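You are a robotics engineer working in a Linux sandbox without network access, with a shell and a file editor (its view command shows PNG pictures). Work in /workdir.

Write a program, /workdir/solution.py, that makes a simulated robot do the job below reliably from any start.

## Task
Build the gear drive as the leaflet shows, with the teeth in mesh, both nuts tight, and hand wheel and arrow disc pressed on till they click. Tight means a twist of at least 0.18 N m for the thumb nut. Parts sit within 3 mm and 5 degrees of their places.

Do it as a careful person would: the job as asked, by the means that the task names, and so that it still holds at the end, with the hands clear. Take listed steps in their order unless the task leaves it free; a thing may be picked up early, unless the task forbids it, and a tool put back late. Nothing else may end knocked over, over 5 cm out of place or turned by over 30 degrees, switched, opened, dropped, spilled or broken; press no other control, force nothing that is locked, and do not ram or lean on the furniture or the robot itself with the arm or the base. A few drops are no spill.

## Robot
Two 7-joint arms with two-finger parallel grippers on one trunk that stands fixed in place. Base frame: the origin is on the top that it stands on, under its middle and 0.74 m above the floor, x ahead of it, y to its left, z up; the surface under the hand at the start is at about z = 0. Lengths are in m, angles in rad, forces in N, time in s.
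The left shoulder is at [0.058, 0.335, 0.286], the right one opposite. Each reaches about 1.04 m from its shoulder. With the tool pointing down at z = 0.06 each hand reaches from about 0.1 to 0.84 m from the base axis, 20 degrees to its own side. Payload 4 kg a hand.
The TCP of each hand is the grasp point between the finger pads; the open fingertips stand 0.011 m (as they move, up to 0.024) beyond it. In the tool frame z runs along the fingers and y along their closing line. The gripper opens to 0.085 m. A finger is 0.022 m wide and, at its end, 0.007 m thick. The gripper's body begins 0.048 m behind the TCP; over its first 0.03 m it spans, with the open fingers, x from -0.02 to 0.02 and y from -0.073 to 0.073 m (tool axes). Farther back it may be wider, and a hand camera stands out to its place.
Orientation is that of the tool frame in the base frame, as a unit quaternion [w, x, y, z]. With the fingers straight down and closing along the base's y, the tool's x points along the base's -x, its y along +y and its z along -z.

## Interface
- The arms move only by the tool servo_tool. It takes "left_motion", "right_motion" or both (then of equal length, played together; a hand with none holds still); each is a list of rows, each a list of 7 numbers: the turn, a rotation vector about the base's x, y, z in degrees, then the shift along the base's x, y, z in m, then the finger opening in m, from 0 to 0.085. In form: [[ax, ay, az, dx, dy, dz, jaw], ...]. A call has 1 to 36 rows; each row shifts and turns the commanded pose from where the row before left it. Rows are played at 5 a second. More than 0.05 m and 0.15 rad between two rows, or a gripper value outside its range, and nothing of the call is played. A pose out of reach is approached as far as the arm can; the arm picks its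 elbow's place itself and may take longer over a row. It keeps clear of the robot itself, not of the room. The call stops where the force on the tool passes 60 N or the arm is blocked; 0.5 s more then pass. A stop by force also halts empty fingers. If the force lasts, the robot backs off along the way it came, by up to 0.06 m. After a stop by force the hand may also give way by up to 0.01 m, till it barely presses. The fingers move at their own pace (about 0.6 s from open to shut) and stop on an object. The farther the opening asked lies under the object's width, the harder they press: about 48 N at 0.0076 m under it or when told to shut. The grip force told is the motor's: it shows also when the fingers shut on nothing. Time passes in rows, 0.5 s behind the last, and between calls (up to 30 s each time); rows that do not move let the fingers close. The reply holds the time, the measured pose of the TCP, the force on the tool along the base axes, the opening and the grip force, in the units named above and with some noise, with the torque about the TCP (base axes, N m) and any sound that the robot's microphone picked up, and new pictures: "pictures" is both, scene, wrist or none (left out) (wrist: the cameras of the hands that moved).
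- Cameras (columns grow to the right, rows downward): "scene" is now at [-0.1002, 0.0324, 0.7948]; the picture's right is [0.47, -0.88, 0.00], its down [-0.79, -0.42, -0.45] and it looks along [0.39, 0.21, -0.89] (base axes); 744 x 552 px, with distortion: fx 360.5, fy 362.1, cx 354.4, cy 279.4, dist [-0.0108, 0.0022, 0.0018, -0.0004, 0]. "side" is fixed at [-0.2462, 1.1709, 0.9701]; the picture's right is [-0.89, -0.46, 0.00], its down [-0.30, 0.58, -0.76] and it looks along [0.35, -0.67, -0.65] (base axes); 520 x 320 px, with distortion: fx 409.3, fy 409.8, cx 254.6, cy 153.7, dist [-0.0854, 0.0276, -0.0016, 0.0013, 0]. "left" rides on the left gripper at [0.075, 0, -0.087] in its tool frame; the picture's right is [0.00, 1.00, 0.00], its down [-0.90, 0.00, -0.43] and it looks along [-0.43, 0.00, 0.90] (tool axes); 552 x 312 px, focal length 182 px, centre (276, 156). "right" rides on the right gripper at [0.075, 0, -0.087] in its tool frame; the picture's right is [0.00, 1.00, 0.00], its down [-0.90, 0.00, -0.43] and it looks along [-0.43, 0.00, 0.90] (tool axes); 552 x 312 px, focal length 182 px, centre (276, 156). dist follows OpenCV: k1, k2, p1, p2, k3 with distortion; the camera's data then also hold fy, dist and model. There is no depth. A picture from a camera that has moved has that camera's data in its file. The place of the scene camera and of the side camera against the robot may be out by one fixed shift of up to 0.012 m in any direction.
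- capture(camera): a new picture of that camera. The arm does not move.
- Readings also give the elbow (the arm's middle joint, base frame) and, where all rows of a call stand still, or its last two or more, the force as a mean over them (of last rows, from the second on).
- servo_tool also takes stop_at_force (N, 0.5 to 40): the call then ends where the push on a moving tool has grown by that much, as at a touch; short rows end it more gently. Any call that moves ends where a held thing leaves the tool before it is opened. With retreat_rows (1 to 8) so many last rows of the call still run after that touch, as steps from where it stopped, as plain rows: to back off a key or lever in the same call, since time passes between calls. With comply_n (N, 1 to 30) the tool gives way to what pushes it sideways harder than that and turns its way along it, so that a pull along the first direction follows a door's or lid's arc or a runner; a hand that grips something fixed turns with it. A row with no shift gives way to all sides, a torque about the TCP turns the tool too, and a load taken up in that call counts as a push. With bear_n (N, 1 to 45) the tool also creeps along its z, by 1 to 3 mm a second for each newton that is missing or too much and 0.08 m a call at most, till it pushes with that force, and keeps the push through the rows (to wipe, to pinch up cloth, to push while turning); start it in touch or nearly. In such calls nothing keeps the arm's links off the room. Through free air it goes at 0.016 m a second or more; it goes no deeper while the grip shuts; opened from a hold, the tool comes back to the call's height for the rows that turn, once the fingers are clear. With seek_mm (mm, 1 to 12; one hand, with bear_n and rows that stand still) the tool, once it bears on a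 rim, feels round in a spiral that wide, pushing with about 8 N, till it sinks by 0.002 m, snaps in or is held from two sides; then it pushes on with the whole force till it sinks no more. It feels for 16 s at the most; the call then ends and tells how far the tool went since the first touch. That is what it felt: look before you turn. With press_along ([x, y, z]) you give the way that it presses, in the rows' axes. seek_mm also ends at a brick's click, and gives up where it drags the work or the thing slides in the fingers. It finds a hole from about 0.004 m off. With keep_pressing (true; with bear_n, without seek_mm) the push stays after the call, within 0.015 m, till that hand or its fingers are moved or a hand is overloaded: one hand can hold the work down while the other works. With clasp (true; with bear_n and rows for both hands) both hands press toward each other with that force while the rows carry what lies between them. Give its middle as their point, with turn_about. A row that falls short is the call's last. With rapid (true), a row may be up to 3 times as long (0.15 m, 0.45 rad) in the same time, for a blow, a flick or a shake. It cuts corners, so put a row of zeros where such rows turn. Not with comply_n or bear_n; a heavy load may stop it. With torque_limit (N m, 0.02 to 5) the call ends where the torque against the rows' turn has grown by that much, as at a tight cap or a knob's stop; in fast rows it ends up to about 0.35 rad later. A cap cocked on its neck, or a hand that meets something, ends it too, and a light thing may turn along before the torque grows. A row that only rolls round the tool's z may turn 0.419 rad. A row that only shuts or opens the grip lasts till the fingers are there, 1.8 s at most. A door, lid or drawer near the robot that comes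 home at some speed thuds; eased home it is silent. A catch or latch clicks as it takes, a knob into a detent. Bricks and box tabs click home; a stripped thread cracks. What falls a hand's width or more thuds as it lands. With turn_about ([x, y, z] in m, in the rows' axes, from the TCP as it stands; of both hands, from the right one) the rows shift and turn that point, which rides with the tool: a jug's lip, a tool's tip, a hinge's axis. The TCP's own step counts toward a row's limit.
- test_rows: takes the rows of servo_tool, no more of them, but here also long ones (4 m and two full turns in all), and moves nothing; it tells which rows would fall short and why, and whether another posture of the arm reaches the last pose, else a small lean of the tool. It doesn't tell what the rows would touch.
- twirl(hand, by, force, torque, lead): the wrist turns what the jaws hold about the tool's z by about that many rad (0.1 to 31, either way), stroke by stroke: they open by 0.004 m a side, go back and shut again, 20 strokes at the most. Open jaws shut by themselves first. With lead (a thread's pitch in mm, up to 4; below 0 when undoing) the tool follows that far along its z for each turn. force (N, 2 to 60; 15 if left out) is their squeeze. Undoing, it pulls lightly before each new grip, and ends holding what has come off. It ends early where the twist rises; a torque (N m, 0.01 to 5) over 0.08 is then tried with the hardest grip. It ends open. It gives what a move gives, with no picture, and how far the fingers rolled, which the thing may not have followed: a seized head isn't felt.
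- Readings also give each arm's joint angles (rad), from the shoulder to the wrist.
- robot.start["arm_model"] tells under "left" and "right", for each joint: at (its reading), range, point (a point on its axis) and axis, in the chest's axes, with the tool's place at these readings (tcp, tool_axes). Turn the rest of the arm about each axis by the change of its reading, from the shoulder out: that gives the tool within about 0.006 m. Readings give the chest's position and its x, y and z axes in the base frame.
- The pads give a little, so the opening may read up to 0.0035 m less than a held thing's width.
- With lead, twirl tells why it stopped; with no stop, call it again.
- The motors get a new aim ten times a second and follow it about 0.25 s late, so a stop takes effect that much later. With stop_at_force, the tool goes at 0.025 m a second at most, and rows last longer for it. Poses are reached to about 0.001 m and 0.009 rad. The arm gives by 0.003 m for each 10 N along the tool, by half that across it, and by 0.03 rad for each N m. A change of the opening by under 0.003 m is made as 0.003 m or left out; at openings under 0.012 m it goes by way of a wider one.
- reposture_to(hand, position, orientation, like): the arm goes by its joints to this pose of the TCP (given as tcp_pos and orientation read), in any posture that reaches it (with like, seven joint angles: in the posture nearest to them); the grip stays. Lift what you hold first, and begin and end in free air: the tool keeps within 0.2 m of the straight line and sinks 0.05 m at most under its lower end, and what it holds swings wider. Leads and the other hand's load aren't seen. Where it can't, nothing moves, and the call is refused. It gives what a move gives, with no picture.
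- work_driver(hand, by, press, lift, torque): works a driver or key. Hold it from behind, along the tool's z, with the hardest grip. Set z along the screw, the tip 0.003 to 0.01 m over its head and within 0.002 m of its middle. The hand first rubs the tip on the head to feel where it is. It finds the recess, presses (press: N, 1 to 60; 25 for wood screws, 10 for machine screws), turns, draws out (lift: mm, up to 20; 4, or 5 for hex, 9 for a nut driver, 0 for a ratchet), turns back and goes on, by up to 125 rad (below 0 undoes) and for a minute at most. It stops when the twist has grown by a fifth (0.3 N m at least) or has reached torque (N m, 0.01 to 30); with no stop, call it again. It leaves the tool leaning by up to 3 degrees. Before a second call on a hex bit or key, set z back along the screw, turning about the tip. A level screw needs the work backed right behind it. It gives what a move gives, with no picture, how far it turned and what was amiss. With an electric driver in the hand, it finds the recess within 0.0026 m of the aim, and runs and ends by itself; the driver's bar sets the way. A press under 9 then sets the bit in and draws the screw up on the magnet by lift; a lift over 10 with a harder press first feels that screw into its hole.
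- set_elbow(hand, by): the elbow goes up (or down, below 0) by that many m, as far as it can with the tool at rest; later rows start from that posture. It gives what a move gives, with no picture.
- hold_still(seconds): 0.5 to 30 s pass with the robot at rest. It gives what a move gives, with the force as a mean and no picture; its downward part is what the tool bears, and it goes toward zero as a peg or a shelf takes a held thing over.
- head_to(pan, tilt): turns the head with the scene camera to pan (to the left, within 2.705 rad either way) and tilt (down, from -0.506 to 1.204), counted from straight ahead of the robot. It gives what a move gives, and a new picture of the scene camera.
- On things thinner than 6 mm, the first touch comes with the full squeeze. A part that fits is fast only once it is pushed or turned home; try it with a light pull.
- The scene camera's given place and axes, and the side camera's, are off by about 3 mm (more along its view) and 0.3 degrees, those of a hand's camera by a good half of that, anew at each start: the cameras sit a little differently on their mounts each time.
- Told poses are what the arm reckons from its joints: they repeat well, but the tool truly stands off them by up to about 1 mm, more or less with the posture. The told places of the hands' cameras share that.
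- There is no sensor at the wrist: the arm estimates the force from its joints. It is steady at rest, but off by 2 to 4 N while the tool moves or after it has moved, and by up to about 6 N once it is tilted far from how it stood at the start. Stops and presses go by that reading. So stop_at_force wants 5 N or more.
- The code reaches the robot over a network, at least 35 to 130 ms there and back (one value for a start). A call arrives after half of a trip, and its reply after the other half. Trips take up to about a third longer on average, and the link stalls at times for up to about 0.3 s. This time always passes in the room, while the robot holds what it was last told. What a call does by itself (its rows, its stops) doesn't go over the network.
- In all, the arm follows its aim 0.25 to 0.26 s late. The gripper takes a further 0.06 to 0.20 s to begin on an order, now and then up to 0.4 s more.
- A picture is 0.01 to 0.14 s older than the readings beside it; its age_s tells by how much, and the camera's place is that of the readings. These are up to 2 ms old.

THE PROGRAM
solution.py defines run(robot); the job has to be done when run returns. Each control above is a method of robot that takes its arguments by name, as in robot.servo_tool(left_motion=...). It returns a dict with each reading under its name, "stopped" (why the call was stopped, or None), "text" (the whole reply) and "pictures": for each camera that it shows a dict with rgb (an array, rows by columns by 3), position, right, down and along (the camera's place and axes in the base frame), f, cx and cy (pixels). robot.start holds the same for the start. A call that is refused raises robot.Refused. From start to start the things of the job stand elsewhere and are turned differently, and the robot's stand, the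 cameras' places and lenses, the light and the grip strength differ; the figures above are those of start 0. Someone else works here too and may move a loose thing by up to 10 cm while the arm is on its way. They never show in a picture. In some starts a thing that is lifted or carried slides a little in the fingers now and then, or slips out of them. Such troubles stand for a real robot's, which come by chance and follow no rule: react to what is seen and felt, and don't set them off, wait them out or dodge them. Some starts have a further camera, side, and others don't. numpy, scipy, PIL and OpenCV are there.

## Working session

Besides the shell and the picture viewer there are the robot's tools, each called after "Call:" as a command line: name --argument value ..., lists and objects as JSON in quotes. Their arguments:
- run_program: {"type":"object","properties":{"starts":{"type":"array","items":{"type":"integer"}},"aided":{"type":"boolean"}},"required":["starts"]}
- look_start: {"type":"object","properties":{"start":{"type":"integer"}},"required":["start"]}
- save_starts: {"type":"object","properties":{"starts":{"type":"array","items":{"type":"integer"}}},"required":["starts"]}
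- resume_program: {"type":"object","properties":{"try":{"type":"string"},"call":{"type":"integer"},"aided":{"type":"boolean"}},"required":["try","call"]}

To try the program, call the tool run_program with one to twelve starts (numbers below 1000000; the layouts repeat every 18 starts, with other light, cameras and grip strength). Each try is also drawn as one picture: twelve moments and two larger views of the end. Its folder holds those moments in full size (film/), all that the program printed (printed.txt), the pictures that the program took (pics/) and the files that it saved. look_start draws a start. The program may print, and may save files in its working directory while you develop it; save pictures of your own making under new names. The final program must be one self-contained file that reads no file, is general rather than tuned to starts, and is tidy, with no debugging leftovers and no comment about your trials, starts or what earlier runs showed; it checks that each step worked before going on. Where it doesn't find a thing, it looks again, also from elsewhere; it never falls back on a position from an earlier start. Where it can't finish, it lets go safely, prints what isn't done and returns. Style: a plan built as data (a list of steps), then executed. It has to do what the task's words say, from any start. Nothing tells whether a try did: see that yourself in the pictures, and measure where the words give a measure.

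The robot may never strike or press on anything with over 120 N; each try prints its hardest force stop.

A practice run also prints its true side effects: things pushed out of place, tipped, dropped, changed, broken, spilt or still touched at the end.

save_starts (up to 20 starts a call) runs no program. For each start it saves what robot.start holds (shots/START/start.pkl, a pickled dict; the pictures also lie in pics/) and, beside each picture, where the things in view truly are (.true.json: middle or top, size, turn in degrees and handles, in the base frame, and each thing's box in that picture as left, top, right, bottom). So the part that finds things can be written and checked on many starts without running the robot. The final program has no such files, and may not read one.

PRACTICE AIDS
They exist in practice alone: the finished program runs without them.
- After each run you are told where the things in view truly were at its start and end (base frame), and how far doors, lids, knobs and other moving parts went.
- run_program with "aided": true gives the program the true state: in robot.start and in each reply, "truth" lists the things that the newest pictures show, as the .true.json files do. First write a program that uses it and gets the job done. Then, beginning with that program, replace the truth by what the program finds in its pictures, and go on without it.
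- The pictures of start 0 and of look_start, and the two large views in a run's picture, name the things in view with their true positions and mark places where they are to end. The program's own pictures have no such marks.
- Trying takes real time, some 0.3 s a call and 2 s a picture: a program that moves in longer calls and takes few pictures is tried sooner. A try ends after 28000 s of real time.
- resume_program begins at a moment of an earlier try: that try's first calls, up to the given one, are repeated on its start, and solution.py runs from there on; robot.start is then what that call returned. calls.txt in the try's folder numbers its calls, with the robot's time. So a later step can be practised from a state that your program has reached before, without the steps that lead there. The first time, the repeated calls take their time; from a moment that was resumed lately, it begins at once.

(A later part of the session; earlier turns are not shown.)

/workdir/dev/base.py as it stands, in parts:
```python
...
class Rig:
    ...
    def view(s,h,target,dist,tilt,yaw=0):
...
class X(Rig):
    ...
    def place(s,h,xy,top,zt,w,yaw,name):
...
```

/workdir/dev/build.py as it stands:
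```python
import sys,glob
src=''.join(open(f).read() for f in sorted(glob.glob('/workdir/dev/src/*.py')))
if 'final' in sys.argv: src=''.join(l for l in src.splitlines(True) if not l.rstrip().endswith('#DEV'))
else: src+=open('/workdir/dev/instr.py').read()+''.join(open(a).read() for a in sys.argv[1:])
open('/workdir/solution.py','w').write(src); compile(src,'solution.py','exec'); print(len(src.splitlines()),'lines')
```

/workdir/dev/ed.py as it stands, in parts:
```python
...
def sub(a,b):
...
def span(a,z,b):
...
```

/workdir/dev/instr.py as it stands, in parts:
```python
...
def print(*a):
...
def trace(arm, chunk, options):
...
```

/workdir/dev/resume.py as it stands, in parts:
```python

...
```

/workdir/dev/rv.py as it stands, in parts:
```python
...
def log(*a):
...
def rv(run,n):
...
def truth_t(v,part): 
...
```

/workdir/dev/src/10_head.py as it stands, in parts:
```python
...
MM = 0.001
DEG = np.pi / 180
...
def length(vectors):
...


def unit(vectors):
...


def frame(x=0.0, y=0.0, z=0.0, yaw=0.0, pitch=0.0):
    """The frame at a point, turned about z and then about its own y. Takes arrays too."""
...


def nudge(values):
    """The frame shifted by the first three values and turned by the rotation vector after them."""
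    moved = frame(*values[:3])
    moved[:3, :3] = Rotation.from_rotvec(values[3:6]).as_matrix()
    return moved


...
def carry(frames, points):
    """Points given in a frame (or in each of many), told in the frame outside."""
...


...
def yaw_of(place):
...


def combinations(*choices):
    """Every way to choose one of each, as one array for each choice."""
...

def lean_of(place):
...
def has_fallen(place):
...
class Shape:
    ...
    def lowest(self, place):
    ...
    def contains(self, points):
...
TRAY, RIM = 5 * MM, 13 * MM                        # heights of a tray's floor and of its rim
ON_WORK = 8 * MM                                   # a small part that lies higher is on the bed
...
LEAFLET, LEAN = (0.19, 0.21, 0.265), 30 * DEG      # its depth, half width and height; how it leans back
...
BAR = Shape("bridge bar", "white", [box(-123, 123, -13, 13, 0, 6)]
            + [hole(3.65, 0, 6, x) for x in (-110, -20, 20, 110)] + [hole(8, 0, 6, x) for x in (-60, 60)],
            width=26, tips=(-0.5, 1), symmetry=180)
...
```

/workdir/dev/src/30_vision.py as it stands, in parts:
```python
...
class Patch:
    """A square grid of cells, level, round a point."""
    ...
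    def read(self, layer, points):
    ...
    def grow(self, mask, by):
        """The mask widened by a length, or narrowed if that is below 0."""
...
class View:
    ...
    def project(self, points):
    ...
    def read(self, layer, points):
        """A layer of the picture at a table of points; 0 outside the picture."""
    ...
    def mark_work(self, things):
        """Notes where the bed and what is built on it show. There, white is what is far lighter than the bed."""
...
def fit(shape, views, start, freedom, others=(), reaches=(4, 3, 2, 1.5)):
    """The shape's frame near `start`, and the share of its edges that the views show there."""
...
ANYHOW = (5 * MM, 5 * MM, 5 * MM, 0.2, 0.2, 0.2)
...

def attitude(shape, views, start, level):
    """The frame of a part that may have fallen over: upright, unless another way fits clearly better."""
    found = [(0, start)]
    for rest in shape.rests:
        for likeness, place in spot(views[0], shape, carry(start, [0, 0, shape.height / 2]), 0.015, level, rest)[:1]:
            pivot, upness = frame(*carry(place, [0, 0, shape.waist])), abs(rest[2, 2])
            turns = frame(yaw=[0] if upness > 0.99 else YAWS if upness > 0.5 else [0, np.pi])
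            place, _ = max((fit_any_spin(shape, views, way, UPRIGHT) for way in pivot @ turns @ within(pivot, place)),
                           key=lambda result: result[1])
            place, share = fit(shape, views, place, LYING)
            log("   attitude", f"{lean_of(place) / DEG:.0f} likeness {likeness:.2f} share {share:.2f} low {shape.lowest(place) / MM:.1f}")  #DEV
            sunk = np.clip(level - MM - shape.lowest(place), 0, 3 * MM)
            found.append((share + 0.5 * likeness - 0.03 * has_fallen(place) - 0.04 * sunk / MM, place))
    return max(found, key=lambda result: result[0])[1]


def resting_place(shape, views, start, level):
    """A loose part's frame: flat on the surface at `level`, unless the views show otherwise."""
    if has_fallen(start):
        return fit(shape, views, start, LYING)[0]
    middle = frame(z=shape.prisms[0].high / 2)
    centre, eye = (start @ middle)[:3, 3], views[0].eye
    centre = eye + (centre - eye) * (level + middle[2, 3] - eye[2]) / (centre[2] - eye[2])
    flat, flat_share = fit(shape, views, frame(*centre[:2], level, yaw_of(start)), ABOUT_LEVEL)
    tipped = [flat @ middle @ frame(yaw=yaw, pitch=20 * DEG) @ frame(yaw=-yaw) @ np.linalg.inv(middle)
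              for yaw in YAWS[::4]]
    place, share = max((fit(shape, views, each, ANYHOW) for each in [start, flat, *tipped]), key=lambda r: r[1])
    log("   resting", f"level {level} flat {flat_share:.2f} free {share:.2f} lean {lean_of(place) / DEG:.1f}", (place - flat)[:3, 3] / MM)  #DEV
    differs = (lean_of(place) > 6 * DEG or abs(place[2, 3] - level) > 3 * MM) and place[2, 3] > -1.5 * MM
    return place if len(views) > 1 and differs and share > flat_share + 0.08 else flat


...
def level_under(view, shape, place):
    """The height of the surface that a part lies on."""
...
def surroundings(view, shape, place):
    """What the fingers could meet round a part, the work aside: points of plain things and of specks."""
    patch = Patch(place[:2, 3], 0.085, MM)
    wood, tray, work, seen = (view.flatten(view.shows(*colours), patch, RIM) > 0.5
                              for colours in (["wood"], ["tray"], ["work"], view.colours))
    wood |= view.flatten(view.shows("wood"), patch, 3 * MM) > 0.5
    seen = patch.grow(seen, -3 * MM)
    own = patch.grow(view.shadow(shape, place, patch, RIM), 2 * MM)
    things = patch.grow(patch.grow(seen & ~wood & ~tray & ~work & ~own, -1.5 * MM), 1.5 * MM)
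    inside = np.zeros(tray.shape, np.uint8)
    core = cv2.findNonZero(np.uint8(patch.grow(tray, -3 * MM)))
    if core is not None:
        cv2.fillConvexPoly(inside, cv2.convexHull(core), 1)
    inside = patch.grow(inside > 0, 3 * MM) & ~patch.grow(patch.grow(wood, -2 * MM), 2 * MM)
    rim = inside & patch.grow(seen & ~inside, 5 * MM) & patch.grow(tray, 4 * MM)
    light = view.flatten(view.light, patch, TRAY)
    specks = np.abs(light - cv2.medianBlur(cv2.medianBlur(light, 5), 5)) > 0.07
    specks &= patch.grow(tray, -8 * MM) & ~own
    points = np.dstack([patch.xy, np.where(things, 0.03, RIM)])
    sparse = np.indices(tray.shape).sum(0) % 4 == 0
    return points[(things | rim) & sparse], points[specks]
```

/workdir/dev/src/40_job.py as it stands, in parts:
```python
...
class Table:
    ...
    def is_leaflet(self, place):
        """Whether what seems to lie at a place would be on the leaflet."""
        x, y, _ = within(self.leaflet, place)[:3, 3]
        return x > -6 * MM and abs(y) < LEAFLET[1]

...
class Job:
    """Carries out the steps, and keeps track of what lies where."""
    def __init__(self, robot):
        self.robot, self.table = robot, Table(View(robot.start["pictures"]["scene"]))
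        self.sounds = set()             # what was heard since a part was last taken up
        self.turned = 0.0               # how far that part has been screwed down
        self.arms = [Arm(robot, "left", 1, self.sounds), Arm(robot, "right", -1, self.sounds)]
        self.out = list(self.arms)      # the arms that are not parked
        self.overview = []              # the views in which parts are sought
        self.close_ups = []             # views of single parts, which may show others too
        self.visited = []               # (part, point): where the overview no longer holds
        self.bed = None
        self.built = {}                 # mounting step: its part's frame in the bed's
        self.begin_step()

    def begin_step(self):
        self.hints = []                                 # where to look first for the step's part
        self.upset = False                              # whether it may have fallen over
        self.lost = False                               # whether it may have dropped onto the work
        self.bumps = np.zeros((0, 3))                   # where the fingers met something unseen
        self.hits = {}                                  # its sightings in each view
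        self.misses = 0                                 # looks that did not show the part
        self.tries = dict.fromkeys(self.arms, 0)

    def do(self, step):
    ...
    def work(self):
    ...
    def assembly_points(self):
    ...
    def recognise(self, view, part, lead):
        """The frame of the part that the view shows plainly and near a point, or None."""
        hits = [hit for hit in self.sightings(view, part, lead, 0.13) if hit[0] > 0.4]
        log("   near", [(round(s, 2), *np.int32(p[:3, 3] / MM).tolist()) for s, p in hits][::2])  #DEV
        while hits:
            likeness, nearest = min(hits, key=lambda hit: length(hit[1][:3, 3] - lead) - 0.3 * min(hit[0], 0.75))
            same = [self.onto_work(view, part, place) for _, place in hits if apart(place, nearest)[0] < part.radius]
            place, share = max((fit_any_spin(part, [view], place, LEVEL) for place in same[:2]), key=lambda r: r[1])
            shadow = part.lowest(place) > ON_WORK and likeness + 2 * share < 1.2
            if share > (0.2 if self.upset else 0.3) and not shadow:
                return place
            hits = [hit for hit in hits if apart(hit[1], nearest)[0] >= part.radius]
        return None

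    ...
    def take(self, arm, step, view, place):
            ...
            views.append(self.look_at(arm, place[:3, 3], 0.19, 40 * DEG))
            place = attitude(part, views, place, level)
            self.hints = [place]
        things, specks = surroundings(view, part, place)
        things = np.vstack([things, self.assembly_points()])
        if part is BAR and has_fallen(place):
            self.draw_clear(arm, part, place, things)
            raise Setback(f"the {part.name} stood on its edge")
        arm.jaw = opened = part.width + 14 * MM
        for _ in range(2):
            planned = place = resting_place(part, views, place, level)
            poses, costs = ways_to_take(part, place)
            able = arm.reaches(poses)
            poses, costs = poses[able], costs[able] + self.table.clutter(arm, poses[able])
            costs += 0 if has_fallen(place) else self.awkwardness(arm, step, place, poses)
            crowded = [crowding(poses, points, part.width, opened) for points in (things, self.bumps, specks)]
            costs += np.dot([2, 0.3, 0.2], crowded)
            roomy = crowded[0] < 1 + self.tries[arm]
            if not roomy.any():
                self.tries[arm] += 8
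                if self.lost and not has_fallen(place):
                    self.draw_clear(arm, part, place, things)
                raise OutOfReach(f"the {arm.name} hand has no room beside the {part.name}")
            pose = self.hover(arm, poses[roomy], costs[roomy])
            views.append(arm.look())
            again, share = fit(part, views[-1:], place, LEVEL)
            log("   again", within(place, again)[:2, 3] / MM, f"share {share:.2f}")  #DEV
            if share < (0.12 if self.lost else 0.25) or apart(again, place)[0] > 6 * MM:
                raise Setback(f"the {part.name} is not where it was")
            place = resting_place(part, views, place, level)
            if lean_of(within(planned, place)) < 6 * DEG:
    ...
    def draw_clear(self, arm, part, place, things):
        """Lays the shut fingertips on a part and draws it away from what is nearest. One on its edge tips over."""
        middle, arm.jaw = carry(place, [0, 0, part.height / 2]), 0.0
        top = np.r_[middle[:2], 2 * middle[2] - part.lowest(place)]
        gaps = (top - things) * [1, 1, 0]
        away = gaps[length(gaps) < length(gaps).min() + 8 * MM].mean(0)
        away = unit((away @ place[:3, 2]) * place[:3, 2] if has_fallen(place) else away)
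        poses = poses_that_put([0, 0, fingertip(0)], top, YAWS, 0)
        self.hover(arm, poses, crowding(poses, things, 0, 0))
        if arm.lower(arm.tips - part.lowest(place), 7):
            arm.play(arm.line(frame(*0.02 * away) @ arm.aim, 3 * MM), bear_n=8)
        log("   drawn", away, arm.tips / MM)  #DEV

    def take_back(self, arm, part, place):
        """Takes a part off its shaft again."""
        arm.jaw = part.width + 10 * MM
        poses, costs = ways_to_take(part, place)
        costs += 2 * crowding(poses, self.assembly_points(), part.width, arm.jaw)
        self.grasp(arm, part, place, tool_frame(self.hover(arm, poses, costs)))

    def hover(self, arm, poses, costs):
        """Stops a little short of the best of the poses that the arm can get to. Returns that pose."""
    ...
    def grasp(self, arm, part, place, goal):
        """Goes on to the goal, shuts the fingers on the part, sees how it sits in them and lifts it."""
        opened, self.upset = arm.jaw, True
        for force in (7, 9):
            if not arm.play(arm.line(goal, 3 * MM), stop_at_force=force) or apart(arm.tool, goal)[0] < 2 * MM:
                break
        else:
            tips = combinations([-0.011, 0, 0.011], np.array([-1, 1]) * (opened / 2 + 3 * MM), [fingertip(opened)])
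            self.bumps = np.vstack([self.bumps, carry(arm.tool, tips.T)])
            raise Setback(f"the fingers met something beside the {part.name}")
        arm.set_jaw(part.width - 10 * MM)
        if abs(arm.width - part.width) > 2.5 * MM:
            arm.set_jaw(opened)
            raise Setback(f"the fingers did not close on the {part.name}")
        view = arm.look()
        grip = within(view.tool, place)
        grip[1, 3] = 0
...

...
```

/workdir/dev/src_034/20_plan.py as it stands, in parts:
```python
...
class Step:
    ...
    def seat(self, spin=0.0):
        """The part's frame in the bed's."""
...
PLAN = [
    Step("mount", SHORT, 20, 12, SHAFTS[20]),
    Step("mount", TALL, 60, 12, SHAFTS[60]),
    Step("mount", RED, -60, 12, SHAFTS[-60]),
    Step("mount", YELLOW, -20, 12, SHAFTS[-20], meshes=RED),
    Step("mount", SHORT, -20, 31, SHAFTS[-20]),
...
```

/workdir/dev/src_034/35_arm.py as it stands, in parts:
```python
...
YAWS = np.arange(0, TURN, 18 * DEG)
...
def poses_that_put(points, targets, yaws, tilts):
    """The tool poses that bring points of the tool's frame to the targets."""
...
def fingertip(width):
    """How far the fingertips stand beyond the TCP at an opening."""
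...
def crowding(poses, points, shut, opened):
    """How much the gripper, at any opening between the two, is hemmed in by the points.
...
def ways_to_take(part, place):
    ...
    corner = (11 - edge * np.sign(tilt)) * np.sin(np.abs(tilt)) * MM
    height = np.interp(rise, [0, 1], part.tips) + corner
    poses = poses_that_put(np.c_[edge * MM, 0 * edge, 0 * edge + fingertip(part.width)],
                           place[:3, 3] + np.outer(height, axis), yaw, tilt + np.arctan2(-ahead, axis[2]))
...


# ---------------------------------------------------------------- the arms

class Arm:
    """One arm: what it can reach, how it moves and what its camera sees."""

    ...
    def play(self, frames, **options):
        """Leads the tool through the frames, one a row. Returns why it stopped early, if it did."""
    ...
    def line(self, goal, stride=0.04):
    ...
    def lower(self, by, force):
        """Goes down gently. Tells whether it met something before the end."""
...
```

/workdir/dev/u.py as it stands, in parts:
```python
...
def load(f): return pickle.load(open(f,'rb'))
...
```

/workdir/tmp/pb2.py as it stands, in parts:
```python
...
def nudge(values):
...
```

```bash
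cd /workdir && cat dev/ed.py; grep leaflet runs/039_start324/log.txt | tail -3; grep -B3 "stood on" runs/039_start337/log.txt | grep -E "near|drawn"; grep leaflet runs/039_start337/log.txt | tail -1; grep "####" runs/039_start337/log.txt; python - <<'E'
import pickle
for t in pickle.load(open('/workdir/runs/039_start337/trace.pkl','rb')):
    if t[8] and '60' in t[8]: print(t)
E
cat dev/drop.py
```

```text
import glob
def sub(a,b):
    F=[f for f in glob.glob('/workdir/dev/src/*.py') if a in open(f).read()]
    assert len(F)==1,(a,F); s=open(F[0]).read(); assert s.count(a)==1,(a,s.count(a)); open(F[0],'w').write(s.replace(a,b))
def span(a,z,b):
    F=[f for f in glob.glob('/workdir/dev/src/*.py') if a in open(f).read()]
    assert len(F)==1,(a,F); s=open(F[0]).read(); i=s.index(a); j=s.index(z,i+1) if z else len(s); open(F[0],'w').write(s[:i]+b+s[j:])
[  997 c417 p105]    leaflet [507. 346.] 3.724225668350351
[ 1276 c516 p126]    leaflet [510. 348.] 3.724225668350351
[ 1627 c618 p146]    leaflet [513. 348.] 4.297183463481177
[  637 c318 p73]    near [(0.6, 492, -233, 26), (0.48, 498, -110, 13)]
[  650 c323 p73]    drawn [-1. -0. -0.] 0.30405030214973244
[  684 c335 p75]    near [(0.62, 497, -206, 26)]
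[  701 c340 p75]    drawn [-1.  0. -0.] 5.5106336825589235
[  735 c351 p77]    near [(0.58, 494, -227, 26)]
[  748 c356 p77]    drawn [-1. -0. -0.] 3.707251688030929
[  794 c374 p81]    near [(0.59, 497, -210, 13)]
[  811 c379 p81]    drawn [-1.  0. -0.] 8.107272632670046
[ 1240 c502 p112]    leaflet [ 507. -132.] 0.5729577951308229
[  341 c196 p46] #### DROP [  86.3 -263.1  112.7] roll 14
[  343 c199 p47] #### lies [ 331. -437.   16.] tilt 0 [0.013, 0.019]
[  412 c234 p56] #### DROP [  83.5 -260.7  115. ] roll 11
[  414 c237 p57] #### lies [ 323. -427.   18.] tilt 8 [0.01, 0.025]
(407, 928.9, 'left', 3, {'stop_at_force': 9}, array([ 2.11756889e-01,  2.82901592e-02,  2.33560397e-02, -3.14154481e+00,
        1.45919567e-18]), array([0.2119    , 0.0286    , 0.0275    , 3.14157665, 0.00400006]), [1.304, 0.604, 0.276, 2.218, -0.436, 0.377, -0.665], 'stopped in row 3 (left hand): the force on the tool passed its limit at 60 N (the readings are from after the stop); the commanded pose is now the measured one', [-0.9, 0.7, 2.4])

# ---- DEV: lets parts fall over the bed, for practice
_slide = Job.slide_on
_D = {}
def _drop(job, arm, step):
    rng = _D['rng']
    if step in _D['steps']:
        _D['steps'].remove(step)
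        part = step.part
        if rng.random() < 0.08:
            stops = arm.poses_to_stand(carry(arm.bed, np.array([step.x, 0, step.entry + rng.uniform(10, 35)]) * MM), yaw_of(arm.bed) + job.spins(step))
        else:
            yaws = yaw_of(arm.bed) + rng.uniform(-0.5, 0.5) + np.array([0, np.pi]) if part is BAR else YAWS
            stops = arm.poses_to_stand(carry(arm.bed, [step.x * MM * 0.8 + rng.uniform(-0.06, 0.06), rng.uniform(-0.05, 0.05), 0.1]), yaws)
            stops[:, 2] = TRAVEL
            if rng.random() < 0.6: stops[:, :2] += rng.random() * (arm.aim[:2, 3] - stops[:, :2])
        job.approach(arm, stops, 0 * stops[:, 0])
        log('#### DROP', part.name, within(arm.bed, arm.tool @ arm.grip)[:3, 3] / MM)
        arm.set_jaw(part.width + 6 * MM); arm.set_jaw(part.width - 10 * MM)
        arm.look()
        for t in _S['truth']:
            if part.name in t['name']: log('#### lies', carry(np.linalg.inv(arm.bed), t['centre']) / MM, 'tilt', t['tilt'], t['foot_top_z'])
        raise Setback('practice drop')
    return _slide(job, arm, step)
Job.slide_on = _drop
_run0 = _run
def _run(robot):
    _D['rng'] = rng = np.random.default_rng(int(abs(robot.start['pictures']['scene']['f']) * 1000))
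    M = [s for s in PLAN if s.action == 'mount']
    _D['steps'] = [M[i] for i in rng.permutation(len(M))[:4]]
    _run0(robot)
```

```bash
cd /workdir && python - <<'E'
import sys; sys.path.insert(0,'dev')
from ed import *
sub('''    """The frame shifted by the first three values and turned by the rotation vector after them."""
    moved = frame(*values[:3])
    moved[:3, :3] = Rotation.from_rotvec(values[3:6]).as_matrix()
''','''    """The frame shifted by the first three values and turned by the rotation vector after them."""
    moved = frame(*values[:3])
    moved[..., :3, :3] = Rotation.from_rotvec(np.transpose(values[3:6])).as_matrix()
''')
sub('''def attitude(shape, views, start, level):''','''def fit_slanting_bar(view, start):
    """The best fit of the bar if it may be propped on something. Frames are tried round the likeliest so far."""
    rims, whiteness = BAR.rims[BAR.rims[:, 6] < 0][::3], np.log(view.rgb.min(2) + 10)
    level, ray = frame(*start[:3, 3], yaw_of(start)), unit(view.eye - start[:3, 3])
    dice, best = np.random.default_rng(0), np.zeros((1, 6))
    for spread in np.geomspace(1, 0.05, 7):
        values = dice.choice(best, 6000) + spread * dice.normal(0, [0.03, 0.006, 0.025, 0.4, 0.2, 0.04], (6000, 6))
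        x, y, nearer, *turn = values.T
        places = frame(*np.outer(ray, nearer)) @ level @ nudge([x, y, 0, *turn])
        inside, outside = (view.read(whiteness, carry(places, rims[:, :3] + side * (1.5 + 4 * spread) * rims[:, 3:6]))
                           for side in (-MM, MM))
        order = np.argsort(np.tanh((outside - inside) / 0.15).mean(1))
        best = values[order[:150]]
    return fit(BAR, [view], places[order[0]], ANYHOW)


def attitude(shape, views, start, level):''')
sub('''    return place if len(views) > 1 and differs and share > flat_share + 0.08 else flat''',
    '''    return place if (len(views) > 1 or shape is BAR) and differs and share > flat_share + 0.08 else flat''')
sub('''    """What the fingers could meet round a part, the work aside: points of plain things and of specks."""
    patch = Patch(place[:2, 3], 0.085, MM)''','''    """What the fingers could meet round a part, the work aside: points of plain things and of specks."""
    patch = Patch(place[:2, 3], max(0.085, 2 * shape.radius), MM)''')
sub('''return x > -6 * MM and abs(y) < LEAFLET[1]''','''return x > -0.02 and abs(y) < LEAFLET[1]''')
sub('''    height = np.interp(rise, [0, 1], part.tips) + corner
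''','''    height = np.interp(rise, [0, 1], part.tips) + corner - (9 * MM * np.abs(aside) if part is BAR else 0)
''')
sub('''

# ---------------------------------------------------------------- the arms
''','''

def way_out(part, place, things):
    """The level shift that gives a part room round its middle, and runs it into nothing."""
    flat = frame(*place[:2, 3], part.lowest(place), yaw_of(place))
    headings = yaw_of(place) + (np.array([90, -90]) * DEG if has_fallen(place) else YAWS)
    found = []
    for way in frame(yaw=headings)[:, :3, 0]:
        met = 0
        for distance in np.arange(0.01, max(part.radius, 0.021), 0.01):
            points = carry(np.linalg.inv(flat), things - distance * way)
            met += part.contains(np.minimum(points, [1, 1, part.prisms[0].high - MM])).sum()
            room = min(length(points[:, :2]).min(), part.width / 2 + 0.02)
            found.append((room - 0.1 * distance - 3 * MM * np.log1p(met), distance * way))
    return max(found, key=lambda result: result[0])[1]


# ---------------------------------------------------------------- the arms
''')
sub('''            shadow = part.lowest(place) > ON_WORK''','''            if part is BAR and self.upset:
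                slanting, slanting_share = fit_slanting_bar(view, nearest)
                if slanting_share > max(share, 0.45) + 0.08 and not has_fallen(slanting):
                    return slanting
            shadow = part.lowest(place) > ON_WORK''')
sub('''        self.misses = 0                                 # looks that did not show the part
''','''        self.misses = 0                                 # looks that did not show the part
        self.fumbles = 0                                # grips that failed where it lies now
''')
sub('''        arm.jaw = opened = part.width + 14 * MM
''','''        arm.jaw = opened = part.width + (9 if self.fumbles % 2 else 14) * MM
''')
sub('''            if not roomy.any():
                self.tries[arm] += 8
                if self.lost and not has_fallen(place):
                    self.draw_clear(arm, part, place, things)
''','''            movable = self.lost and not has_fallen(place)
            if not roomy.any() or (movable and self.fumbles > 1):
                self.tries[arm] += 0 if roomy.any() else 8
                if movable:
                    self.draw_clear(arm, part, place, things)
''')
span('''        """Lays the shut fingertips on a part and draws''','''    def take_back''','''        """Lays the shut fingertips on a part and draws it to where there is room. One on its edge tips over."""
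        middle, shift = carry(place, [0, 0, part.height / 2]), way_out(part, place, things)
        top = middle + [0, 0, (part.width if has_fallen(place) else part.height) / 2]
        poses = poses_that_put([0, 0, fingertip(0)], top, YAWS, 0)
        arm.jaw = self.fumbles = 0
        self.hover(arm, poses, crowding(poses, things, 0, 0) + crowding(poses + [*shift, 0, 0], things, 0, 0))
        if arm.lower(arm.tips - part.lowest(place), 7):
            arm.play(arm.line(frame(*shift) @ arm.aim, 4 * MM), bear_n=8)
        self.hints = [frame(*shift) @ place]
        log("   drawn", shift / MM, arm.tips / MM)  #DEV

''')
sub('''        opened, self.upset = arm.jaw, True
''','''        opened, self.upset = arm.jaw, True
        self.fumbles += 1
''')
sub('''        self.turned = 0.0
        log("   grip"''','''        self.turned = self.fumbles = 0
        log("   grip"''')
E
cat > tmp/wo.py <<'E'
exec(open('dev/rv.py').read())
import time
class NoTable:
    def is_leaflet(s,p): return False
ims=[]
for a in sys.argv[1:]:
    run,n=a.split(':'); v=rv(run,int(n)); job=Job.__new__(Job); job.bed=v.d['bed']; job.built={s:s.seat() for s in PLAN[:7]}; job.upset=job.lost=True; job.table=NoTable()
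    t=truth_t(v,BAR); v.mark_work(job.work())
    p,s=fit_slanting_bar(v,frame(*t['centre'][:2],0,t['yaw']*DEG))
    p=resting_place(BAR,[v],p,level_under(v,BAR,p))
    t0=time.time(); th,sp=surroundings(v,BAR,p); th=np.vstack([th,job.assembly_points()]); sh=way_out(BAR,p,th)
    print(a,round(s,2),(carry(p,[0,0,.003])-t['centre'])/MM,round(lean_of(p)/DEG),len(th),sh/MM,round(time.time()-t0,1))
    im=np.uint8(255*(v.raw[...,::-1]/255)**0.8).copy()
    for q in np.int32(v.project(th[::2])): cv2.circle(im,tuple(q),0,(0,0,255))
    for q in np.int32(v.project(carry(p,BAR.rims[:,:3])+sh)): cv2.circle(im,tuple(q),0,(255,0,0))
    ims.append(im)
cv2.imwrite('/workdir/tmp/v.png',np.vstack([np.hstack(ims[i:i+2]) for i in range(0,len(ims),2)]))
E
python tmp/wo.py 039_start337:122 039_start328:119 039_start336:118 039_start340:131 039_start331:132 039_start341:79
```

```text
039_start337:122 0.85 [-0.53 -0.19 -0.15] 0 2967 [-5.91 -8.06 -0.  ] 0.2
039_start328:119 0.86 [-0.32 -0.65 -0.35] 0 5396 [-0.53  9.99 -0.  ] 0.2
039_start336:118 0.77 [-0.71  0.68  0.33] 0 5796 [ 9.39  3.43 -0.  ] 0.2Traceback (most recent call last):
  File "/workdir/tmp/wo.py", line 9, in <module>
    p,s=fit_slanting_bar(v,frame(*t['centre'][:2],0,t['yaw']*DEG))
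                                  ~^^^^^^^^^^
TypeError: 'NoneType' object is not subscriptable
```

View /workdir/tmp/v.png

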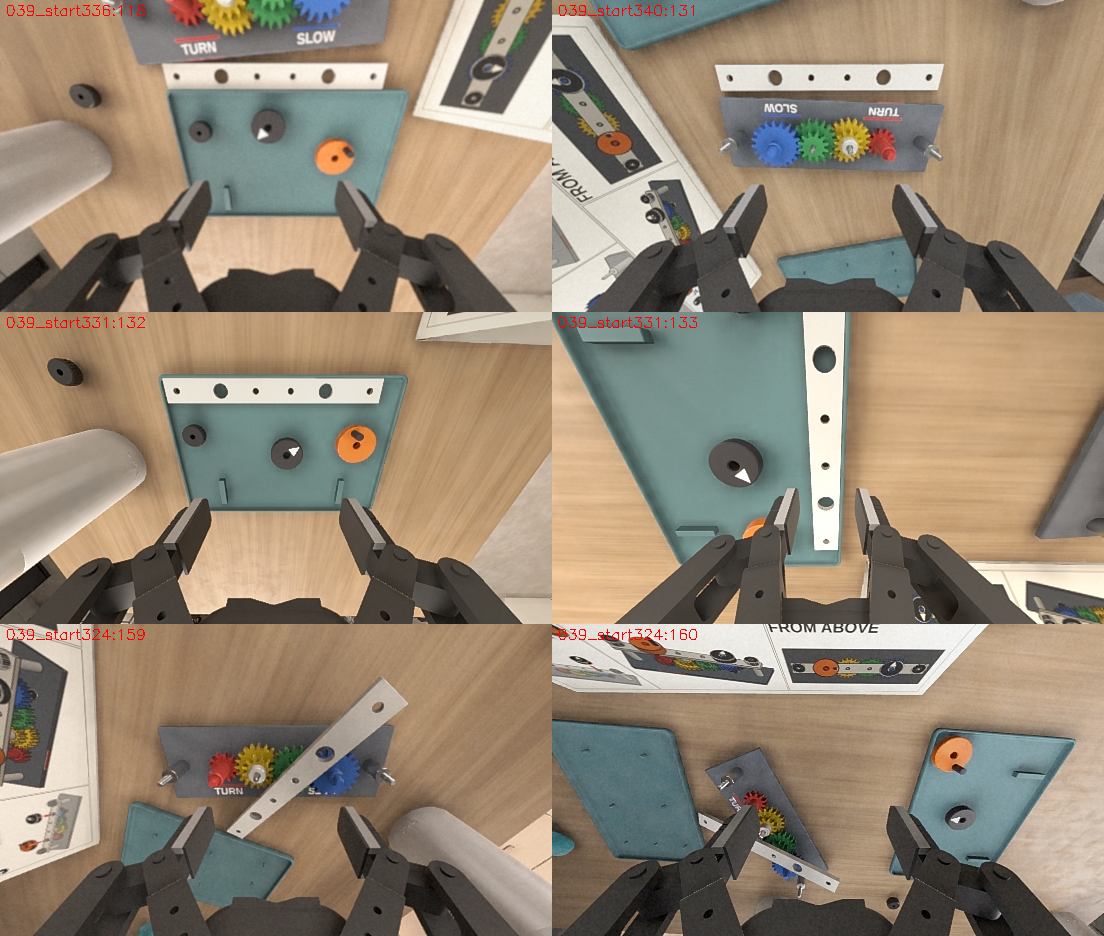

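```bash
cd /workdir && python - <<'E'
s=open('tmp/wo.py').read()
s=s.replace("p,s=fit_slanting_bar(v,frame(*t['centre'][:2],0,t['yaw']*DEG))","p=job.recognise(v,BAR,np.r_[v.eye[:2],0]); s=0; t=t or dict(centre=[0,0,0])")
open('tmp/wo.py','w').write(s)
E
python tmp/wo.py 039_start337:122 039_start328:119 039_start336:118 039_start340:131 039_start331:132 039_start341:79
```

```text
039_start337:122 0 [-0.54 -0.19 -0.06] 0 2967 [-5.91 -8.06 -0.  ] 0.2
039_start328:119 0 [-0.32 -0.65 -0.25] 0 5396 [-0.53  9.99 -0.  ] 0.2
039_start336:118 0 [-0.7   0.69  0.51] 0 5790 [ 9.39  3.43 -0.  ] 0.2
039_start340:131 0 [259.41 209.62   3.29] 0 5802 [-9.74 -2.25 -0.  ] 0.2
039_start331:132 0 [-0.35  0.31  0.05] 0 5000 [ 3.34 -9.42 -0.  ] 0.2
039_start341:79 0 [ 0.59 -0.44  1.5 ] 32 3054 [  0.26 -20.    -0.  ] 0.2
```

View /workdir/tmp/v.png

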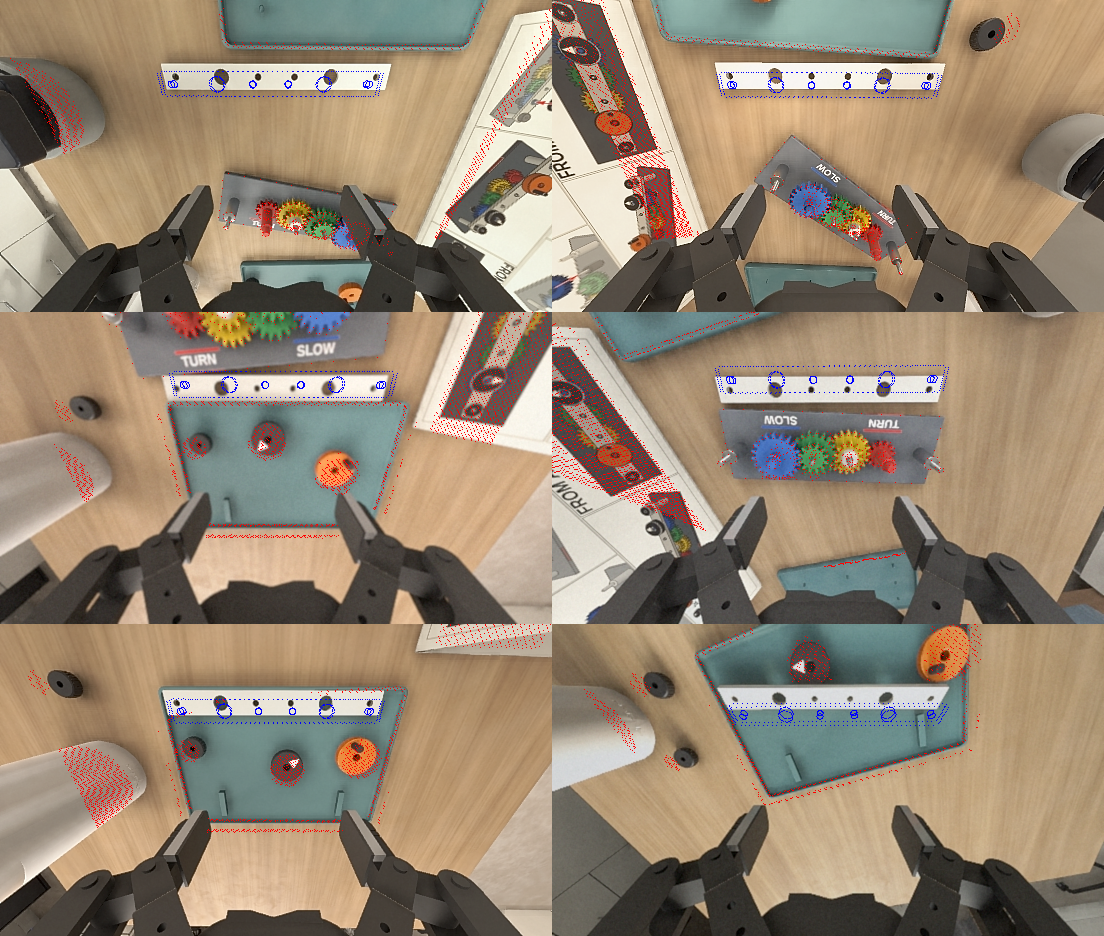

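```bash
cd /workdir && python - <<'E'
import sys; sys.path.insert(0,'dev')
from ed import *
sub("max(0.085, 2 * shape.radius)","max(0.085, shape.radius + 0.03)")
sub("core = cv2.findNonZero(np.uint8(patch.grow(tray, -3 * MM)))","core = cv2.findNonZero(np.uint8(patch.grow(tray & ~work, -MM if shape is BAR else -3 * MM)))")
span('def way_out(','''

# ---------------------------------------------------------------- the arms''','''def way_out(part, place, things):
    """How much room a part can be given by a short level shift that runs it into nothing, and that shift."""
    flat = frame(*place[:2, 3], part.lowest(place), yaw_of(place))
    things = things[things[:, 2] > flat[2, 3] + MM]
    distances, turns = combinations([0.01, 0.02], [90 * DEG, -90 * DEG] if has_fallen(place) else YAWS)
    shifts = distances[:, None] * frame(yaw=yaw_of(place) + turns)[:, :3, 0]

    def room(shift):
        points = carry(np.linalg.inv(flat), things - shift)
        met = part.contains(np.minimum(points, [1, 1, part.prisms[0].high - MM])).sum()
        return (length(points[:, :2]) - part.width / 2).min(initial=0.03) - 3 * MM * np.log1p(met)

    return max(((room(shift), shift) for shift in shifts), key=lambda result: result[0])
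''')
sub('''        middle, shift = carry(place, [0, 0, part.height / 2]), way_out(part, place, things)
        top = middle + [0, 0, (part.width if has_fallen(place) else part.height) / 2]
''','''        room, shift = way_out(part, place, things)
        if room < 7 * MM and part is BAR:
            _, shift = way_out(part, place, self.assembly_points())     # a tray will yield that little
        top = carry(place, [0, 0, part.height / 2]) + [0, 0, (part.width if has_fallen(place) else part.height) / 2]
''')
E
python tmp/wo.py 039_start337:122 039_start328:119 039_start336:118 039_start340:131 039_start331:132 039_start341:79
for s in 337 328 336 340 331 324; do echo $s; grep -E "#### lies|^mount|== mount the bridge" runs/039_start$s/log.txt | awk '/practice drop/{n++; getline; print n, $0}'; done
```

```text
337
1 [  345 c200 p47] == mount the bridge bar at +0 mm
2 [  416 c238 p57] == mount the bridge bar at +0 mm
328
1 [  367 c207 p53] == mount the bridge bar at +0 mm
2 [  415 c231 p58] == mount the bridge bar at +0 mm
3 [  446 c250 p63] == mount the bridge bar at +0 mm
4 [  484 c271 p68] == mount the bridge bar at +0 mm
336
1 [  358 c200 p52] == mount the bridge bar at +0 mm
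340
1 [  416 c227 p57] == mount the bridge bar at +0 mm
2 [  511 c277 p68] == mount the bridge bar at +0 mm
3 [  683 c329 p81] == mount the bridge bar at +0 mm
331
1 [  399 c225 p58] == mount the bridge bar at +0 mm
2 [  491 c262 p65] == mount the bridge bar at +0 mm
3 [  560 c299 p75] == mount the bridge bar at +0 mm
4 [  658 c323 p82] == mount the bridge bar at +0 mm
324
1 [  354 c198 p52] == mount the bridge bar at +0 mm
2 [  395 c221 p58] == mount the bridge bar at +0 mm
3 [  794 c350 p87] == mount the bridge bar at +0 mm
4 [  894 c380 p95] == mount the bridge bar at +0 mmTraceback (most recent call last):
  File "/workdir/tmp/wo.py", line 12, in <module>
    print(a,round(s,2),(carry(p,[0,0,.003])-t['centre'])/MM,round(lean_of(p)/DEG),len(th),sh/MM,round(time.time()-t0,1))
                                                                                          ~~^~~
TypeError: unsupported operand type(s) for /: 'tuple' and 'float'
```

View /workdir/tmp/v.png

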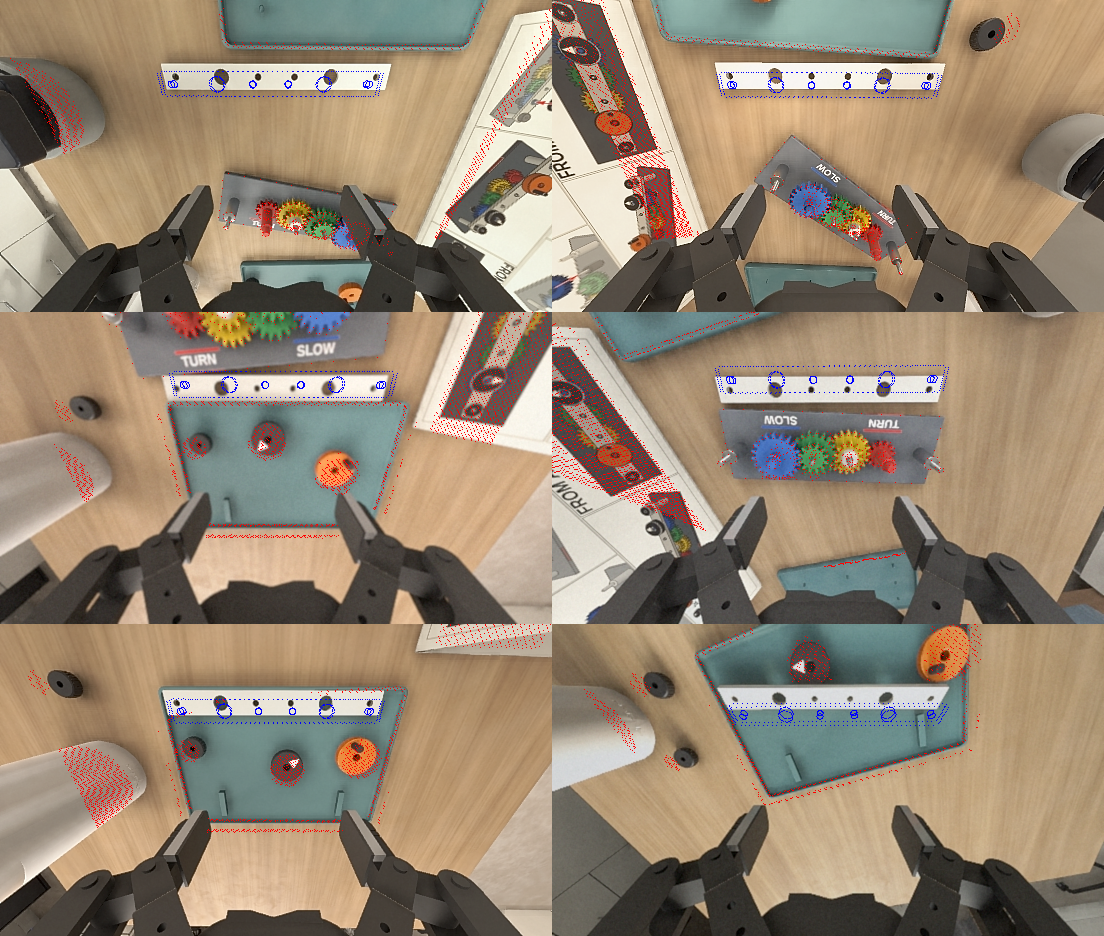

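```bash
cd /workdir && python - <<'E'
import sys; sys.path.insert(0,'dev')
from ed import *
sub('''        if room < 7 * MM and part is BAR:
            _, shift = way_out(part, place, self.assembly_points())     # a tray will yield that little
''','''        if room < 7 * MM and part.lowest(place) < TRAY / 2:     # between the bed and a tray, which yields a little
            _, shift = way_out(part, place, self.assembly_points())
''')
s=open('tmp/wo.py').read()
s=s.replace("sh=way_out(BAR,p,th)","s,sh=way_out(BAR,p,th); s/=MM")
s=s.replace("    ims.append(im)","    ims.append(im[:200,100:460])").replace("i:i+2","i:i+3").replace("len(ims),2","len(ims),3")
open('tmp/wo.py','w').write(s)
E
python tmp/wo.py 039_start337:122 039_start328:119 039_start336:118 039_start340:131 039_start331:132 039_start341:79 && python dev/build.py dev/resume.py
```

```text
039_start337:122 30.0 [-0.54 -0.19 -0.06] 0 1242 [ -6.27 -18.99  -0.  ] 0.0
039_start328:119 29.26 [-0.32 -0.65 -0.25] 0 1365 [-1.05 19.97 -0.  ] 0.0
039_start336:118 -3.02 [-0.7   0.69  0.51] 0 2483 [18.79  6.86 -0.  ] 0.0
039_start340:131 30.0 [259.41 209.62   3.29] 0 1088 [-19.49  -4.5   -0.  ] 0.0
039_start331:132 18.85 [-0.35  0.31  0.05] 0 2672 [  6.69 -18.85  -0.  ] 0.0
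039_start341:79 21.04 [ 0.59 -0.44  1.5 ] 32 2531 [  0.26 -20.    -0.  ] 0.0
1815 lines
```

Call:
resume_program --try "039_start336" --call 200 --aided true

```text
start 336: the program ran to its end; ended at 1137 s after 292 calls; force stops 0; side effects: none; picture: runs/040_start336/film.png
truly, at the start (base frame, m): gear drive bed middle [0.306, -0.159, 0.031], turned 7.0 degrees; red pinion middle [0.415, 0.23, 0.03], turned -90.0 degrees; yellow double gear middle [0.33, 0.15, 0.015], turned -90.0 degrees; green double gear middle [0.325, 0.232, 0.015], turned -90.0 degrees; blue gear middle [0.415, 0.152, 0.02], turned -90.0 degrees; short spacer middle [0.155, 0.124, 0.005], turned -162.0 degrees; short spacer middle [0.125, 0.222, 0.005], turned 139.0 degrees; tall spacer middle [0.081, 0.167, 0.01], turned -28.0 degrees; bridge bar middle [0.345, -0.396, 0.016], turned 0.0 degrees; thumb nut middle [0.113, -0.252, 0.008], turned 138.0 degrees; thumb nut middle [0.24, -0.293, 0.013], turned 101.0 degrees; orange hand wheel middle [0.408, -0.329, 0.02], turned 49.0 degrees; black arrow disc middle [0.324, -0.271, 0.011], turned 138.0 degrees; gear drive leaflet middle [0.599, -0.051, 0.133], turned -91.0 degrees; fittings tray middle [0.345, -0.34, 0.007], turned -90.0 degrees; gear tray middle [0.33, 0.19, 0.006], turned -90.0 degrees
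truly, at the end (base frame, m): gear drive bed middle [0.306, -0.159, 0.031], turned 7.0 degrees; red pinion middle [0.247, -0.166, 0.037], turned -156.0 degrees; yellow double gear middle [0.286, -0.162, 0.022], turned -22.0 degrees; green double gear middle [0.326, -0.156, 0.032], turned -30.0 degrees; blue gear middle [0.366, -0.152, 0.047], turned -43.0 degrees; short spacer middle [0.326, -0.156, 0.017], turned 115.0 degrees; short spacer middle [0.286, -0.162, 0.036], turned -89.0 degrees; tall spacer middle [0.366, -0.152, 0.022], turned -22.0 degrees; bridge bar middle [0.372, -0.219, 0.003], turned 4.0 degrees; thumb nut middle [0.113, -0.252, 0.008], turned 138.0 degrees; thumb nut middle [0.24, -0.294, 0.013], turned 100.0 degrees; orange hand wheel middle [0.408, -0.331, 0.02], turned 49.0 degrees; black arrow disc middle [0.324, -0.275, 0.011], turned 139.0 degrees; teal t-shirt middle [0.292, 0.488, 0.044], its own corners (two of the hem, then the upper outer ends) [[0.198, 0.48, 0.003], [0.302, 0.506, 0.002], [0.211, 0.359, 0.012], [0.223, 0.547, 0.001]], the middle of its top edge [0.402, 0.456, 0.005], 12% lying open
mount the bridge bar at +0 mm: the fingers met something beside the bridge bar
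mount the bridge bar at +0 mm: the fingers met something beside the bridge bar
mount the bridge bar at +0 mm: the fingers met something beside the bridge bar
mount the bridge bar at +0 mm: the fingers met something beside the bridge bar
mount the bridge bar at +0 mm: the fingers did not close on the bridge bar
mount the bridge bar at +0 mm: the fingers met something beside the bridge bar
mount the bridge bar at +0 mm: the fingers did not close on the bridge bar
mount the bridge bar at +0 mm: the fingers did not close on the bridge bar
mount the bridge bar at +0 mm: the fingers met something beside the bridge bar
mount the bridge bar at +0 mm: the fingers did not close on the bridge bar
mount the bridge bar at +0 mm: the fingers met something beside the bridge bar
mount the bridge bar at +0 mm: the fingers met something beside the bridge bar
mount the bridge bar at +0 mm False
```

```bash
cd /workdir && grep -E "near \[\(|drawn|^mount" runs/040_start336/log.txt | cut -c1-110 | head -30; python - <<'E'
import pickle, numpy as np
np.set_printoptions(precision=1, suppress=True, linewidth=200)
T=pickle.load(open('/workdir/runs/040_start336/trace.pkl','rb'))
for a,t in zip(T,T[1:]):
    if 'bear_n' in t[4]: print(t[0],a[6][:3]*1e3,a[9],t[5][:3]*1e3,t[6][:3]*1e3,t[9],t[8])
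E
```

```text
[  426 c29 p12]    near [(0.89, 324, -225, 13)]
[  441 c34 p12]    drawn [ 9.3  3.6 -0. ] 5.379912560759953
[  479 c55 p18]    near [(0.86, 335, -224, 13)]
[  493 c60 p18]    drawn [ 9.3  3.6 -0. ] 5.495294725176454
[  496 c64 p19]    near [(0.87, 349, -220, 0)]
mount the bridge bar at +0 mm: the fingers met something beside the bridge bar
[  525 c76 p21]    near [(0.58, 348, -216, 0), (0.51, 335, -207, 26)]
[  530 c79 p22]    near [(0.83, 354, -219, 13)]
mount the bridge bar at +0 mm: the fingers met something beside the bridge bar
[  551 c89 p24]    near [(0.61, 348, -219, 0), (0.47, 335, -207, 26)]
[  556 c92 p25]    near [(0.86, 351, -221, 13)]
[  571 c97 p25]    drawn [20.   1.1 -0. ] 5.664244169652867
[  585 c103 p26]    near [(0.84, 359, -222, 13)]
mount the bridge bar at +0 mm: the fingers met something beside the bridge bar
[  606 c113 p28]    near [(0.59, 341, -210, 26), (0.48, 366, -216, 0)]
[  616 c116 p29]    near [(0.83, 357, -222, 13)]
mount the bridge bar at +0 mm: the fingers met something beside the bridge bar
[  708 c132 p34]    near [(0.82, 360, -222, 13)]
[  721 c136 p34]    drawn [-10.   -0.5  -0. ] 5.410633682558924
[  724 c140 p35]    near [(0.82, 355, -221, 13)]
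mount the bridge bar at +0 mm: the fingers did not close on the bridge bar
[  759 c154 p37]    near [(0.78, 369, -216, 13)]
[  765 c157 p38]    near [(0.84, 360, -221, 13)]
mount the bridge bar at +0 mm: the fingers met something beside the bridge bar
[  787 c167 p40]    near [(0.8, 357, -216, 13)]
[  793 c170 p41]    near [(0.84, 360, -221, 13)]
[  807 c175 p41]    drawn [-10.   -0.6  -0. ] 5.695251038342054
[  823 c182 p42]    near [(0.85, 353, -221, 13)]
mount the bridge bar at +0 mm: the fingers did not close on the bridge bar
[  858 c196 p44]    near [(0.82, 351, -219, 13)]
34 [ 328.5 -225.1   29.6] [0.2, 1.5, -0.4] [ 337.8 -221.5   29.6] [ 339.6 -224.1   29.6] [-0.3, 1.4, 8.6] None
60 [ 340.2 -224.3   29.9] [0.2, 1.1, 2.5] [ 349.5 -220.7   29.9] [ 350.  -220.4   29.7] [0.8, 0.0, 7.0] None
97 [ 349.5 -222.    29.8] [-0.7, 0.9, -1.3] [ 369.5 -220.9   29.8] [ 368.7 -221.9   29.9] [-2.5, 2.6, 8.7] None
175 [ 369.5 -221.4   29.8] [0.1, -0.3, 3.5] [ 359.5 -222.    29.8] [ 361.4 -221.3   29.9] [3.2, -1.4, 6.3] None
223 [ 361.4 -221.8   29.9] [1.2, 1.3, 4.5] [ 371.4 -221.2   29.9] [ 371.4 -220.7   29.8] [-4.1, 0.7, 8.5] None
```

```bash
cd /workdir && sed -n '/c29 p12/,/c64 p19/p' runs/040_start336/log.txt | cut -c1-130 | head -20;  python tmp/wo.py 040_start336:12 040_start336:25 040_start336:41
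```

```text
[  426 c29 p12]    near [(0.89, 324, -225, 13)]
[  426 c29 p12]    resting level 0.0 flat 0.70 free 0.78 lean 8.7 [-0.  -0.4  0.8]
[  436 c32 p12]    at left [ 328.7 -225.1   66.7] [90.  0.] cost 0.01 room 0.035
[  441 c34 p12]    drawn [ 9.3  3.6 -0. ] 5.379912560759953
[  441 c34 p12]    another way
[  455 c39 p12]    at right [ 302.5 -126.7  133.7] [96.5  0. ] cost 0.04 room 0.035
[  455 c40 p13]    bed [ 305.4 -159.2    2.5] 6.633091123818067 0.546458106180017 [np.float32(1.3036275), np.float32(-0.889229)]
[  458 c42 p13]    at right [ 246.4 -166.   120. ] [96.9  0. ] cost 0.00 room 0.035
[  461 c45 p14]    at right [ 365.6 -152.1  120. ] [96.9  0. ] cost 0.00 room 0.035
[  467 c48 p15]    at right [ 364.4 -152.4  120. ] [276.9   0. ] cost 0.47 room 0.035
[  470 c51 p16]    at right [ 245.2 -166.2  120. ] [276.9   0. ] cost 0.00 room 0.035
[  470 c52 p17]    calibrated right [-1.4 -1.2  1.2] [-0.  0.  0.] share 0.55
[  470 c52 p17]    vs truth [ 0.1 -0.1 -0.5] spin -0.3 lean 0/0 foot 0.0
[  479 c54 p17]    at right [ 334.7 -154.5  139.3] [93.3  0. ] cost 0.60 room 0.035
[  479 c55 p18]    near [(0.86, 335, -224, 13)]
[  479 c55 p18]    resting level 0.0 flat 0.80 free 0.79 lean 1.1 [-0.1  0.1  0.3]
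[  488 c58 p18]    at right [ 340.2 -224.4   66.1] [90.  0.] cost 0.01 room 0.035
[  493 c60 p18]    drawn [ 9.3  3.6 -0. ] 5.495294725176454
[  493 c60 p18]    another way
[  496 c63 p18]    at right [ 346.4 -153.5  138.6] [93.2  0. ] cost 0.14 room 0.035
040_start336:12 8.37 [-1.28 -0.07  0.79] 0 1791 [ 9.32  3.63 -0.  ] 0.0
040_start336:25 10.03 [-0.97 -0.78  0.68] 0 1867 [19.97  1.07 -0.  ] 0.0
040_start336:41 10.63 [-0.44  0.08  1.  ] 0 3033 [-9.98 -0.6  -0.  ] 0.0
```

View /workdir/tmp/v.png

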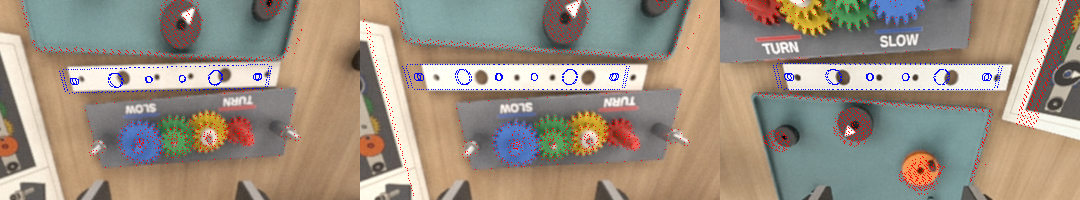

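```bash
cd /workdir && python - <<'E'
import sys; sys.path.insert(0,'dev')
from ed import *
sub("if room < 7 * MM and part.lowest(place) < TRAY / 2:     #","if room < 13 * MM and part.lowest(place) < TRAY / 2:    #")
E
python dev/build.py dev/resume.py
```

```text
1815 lines
```

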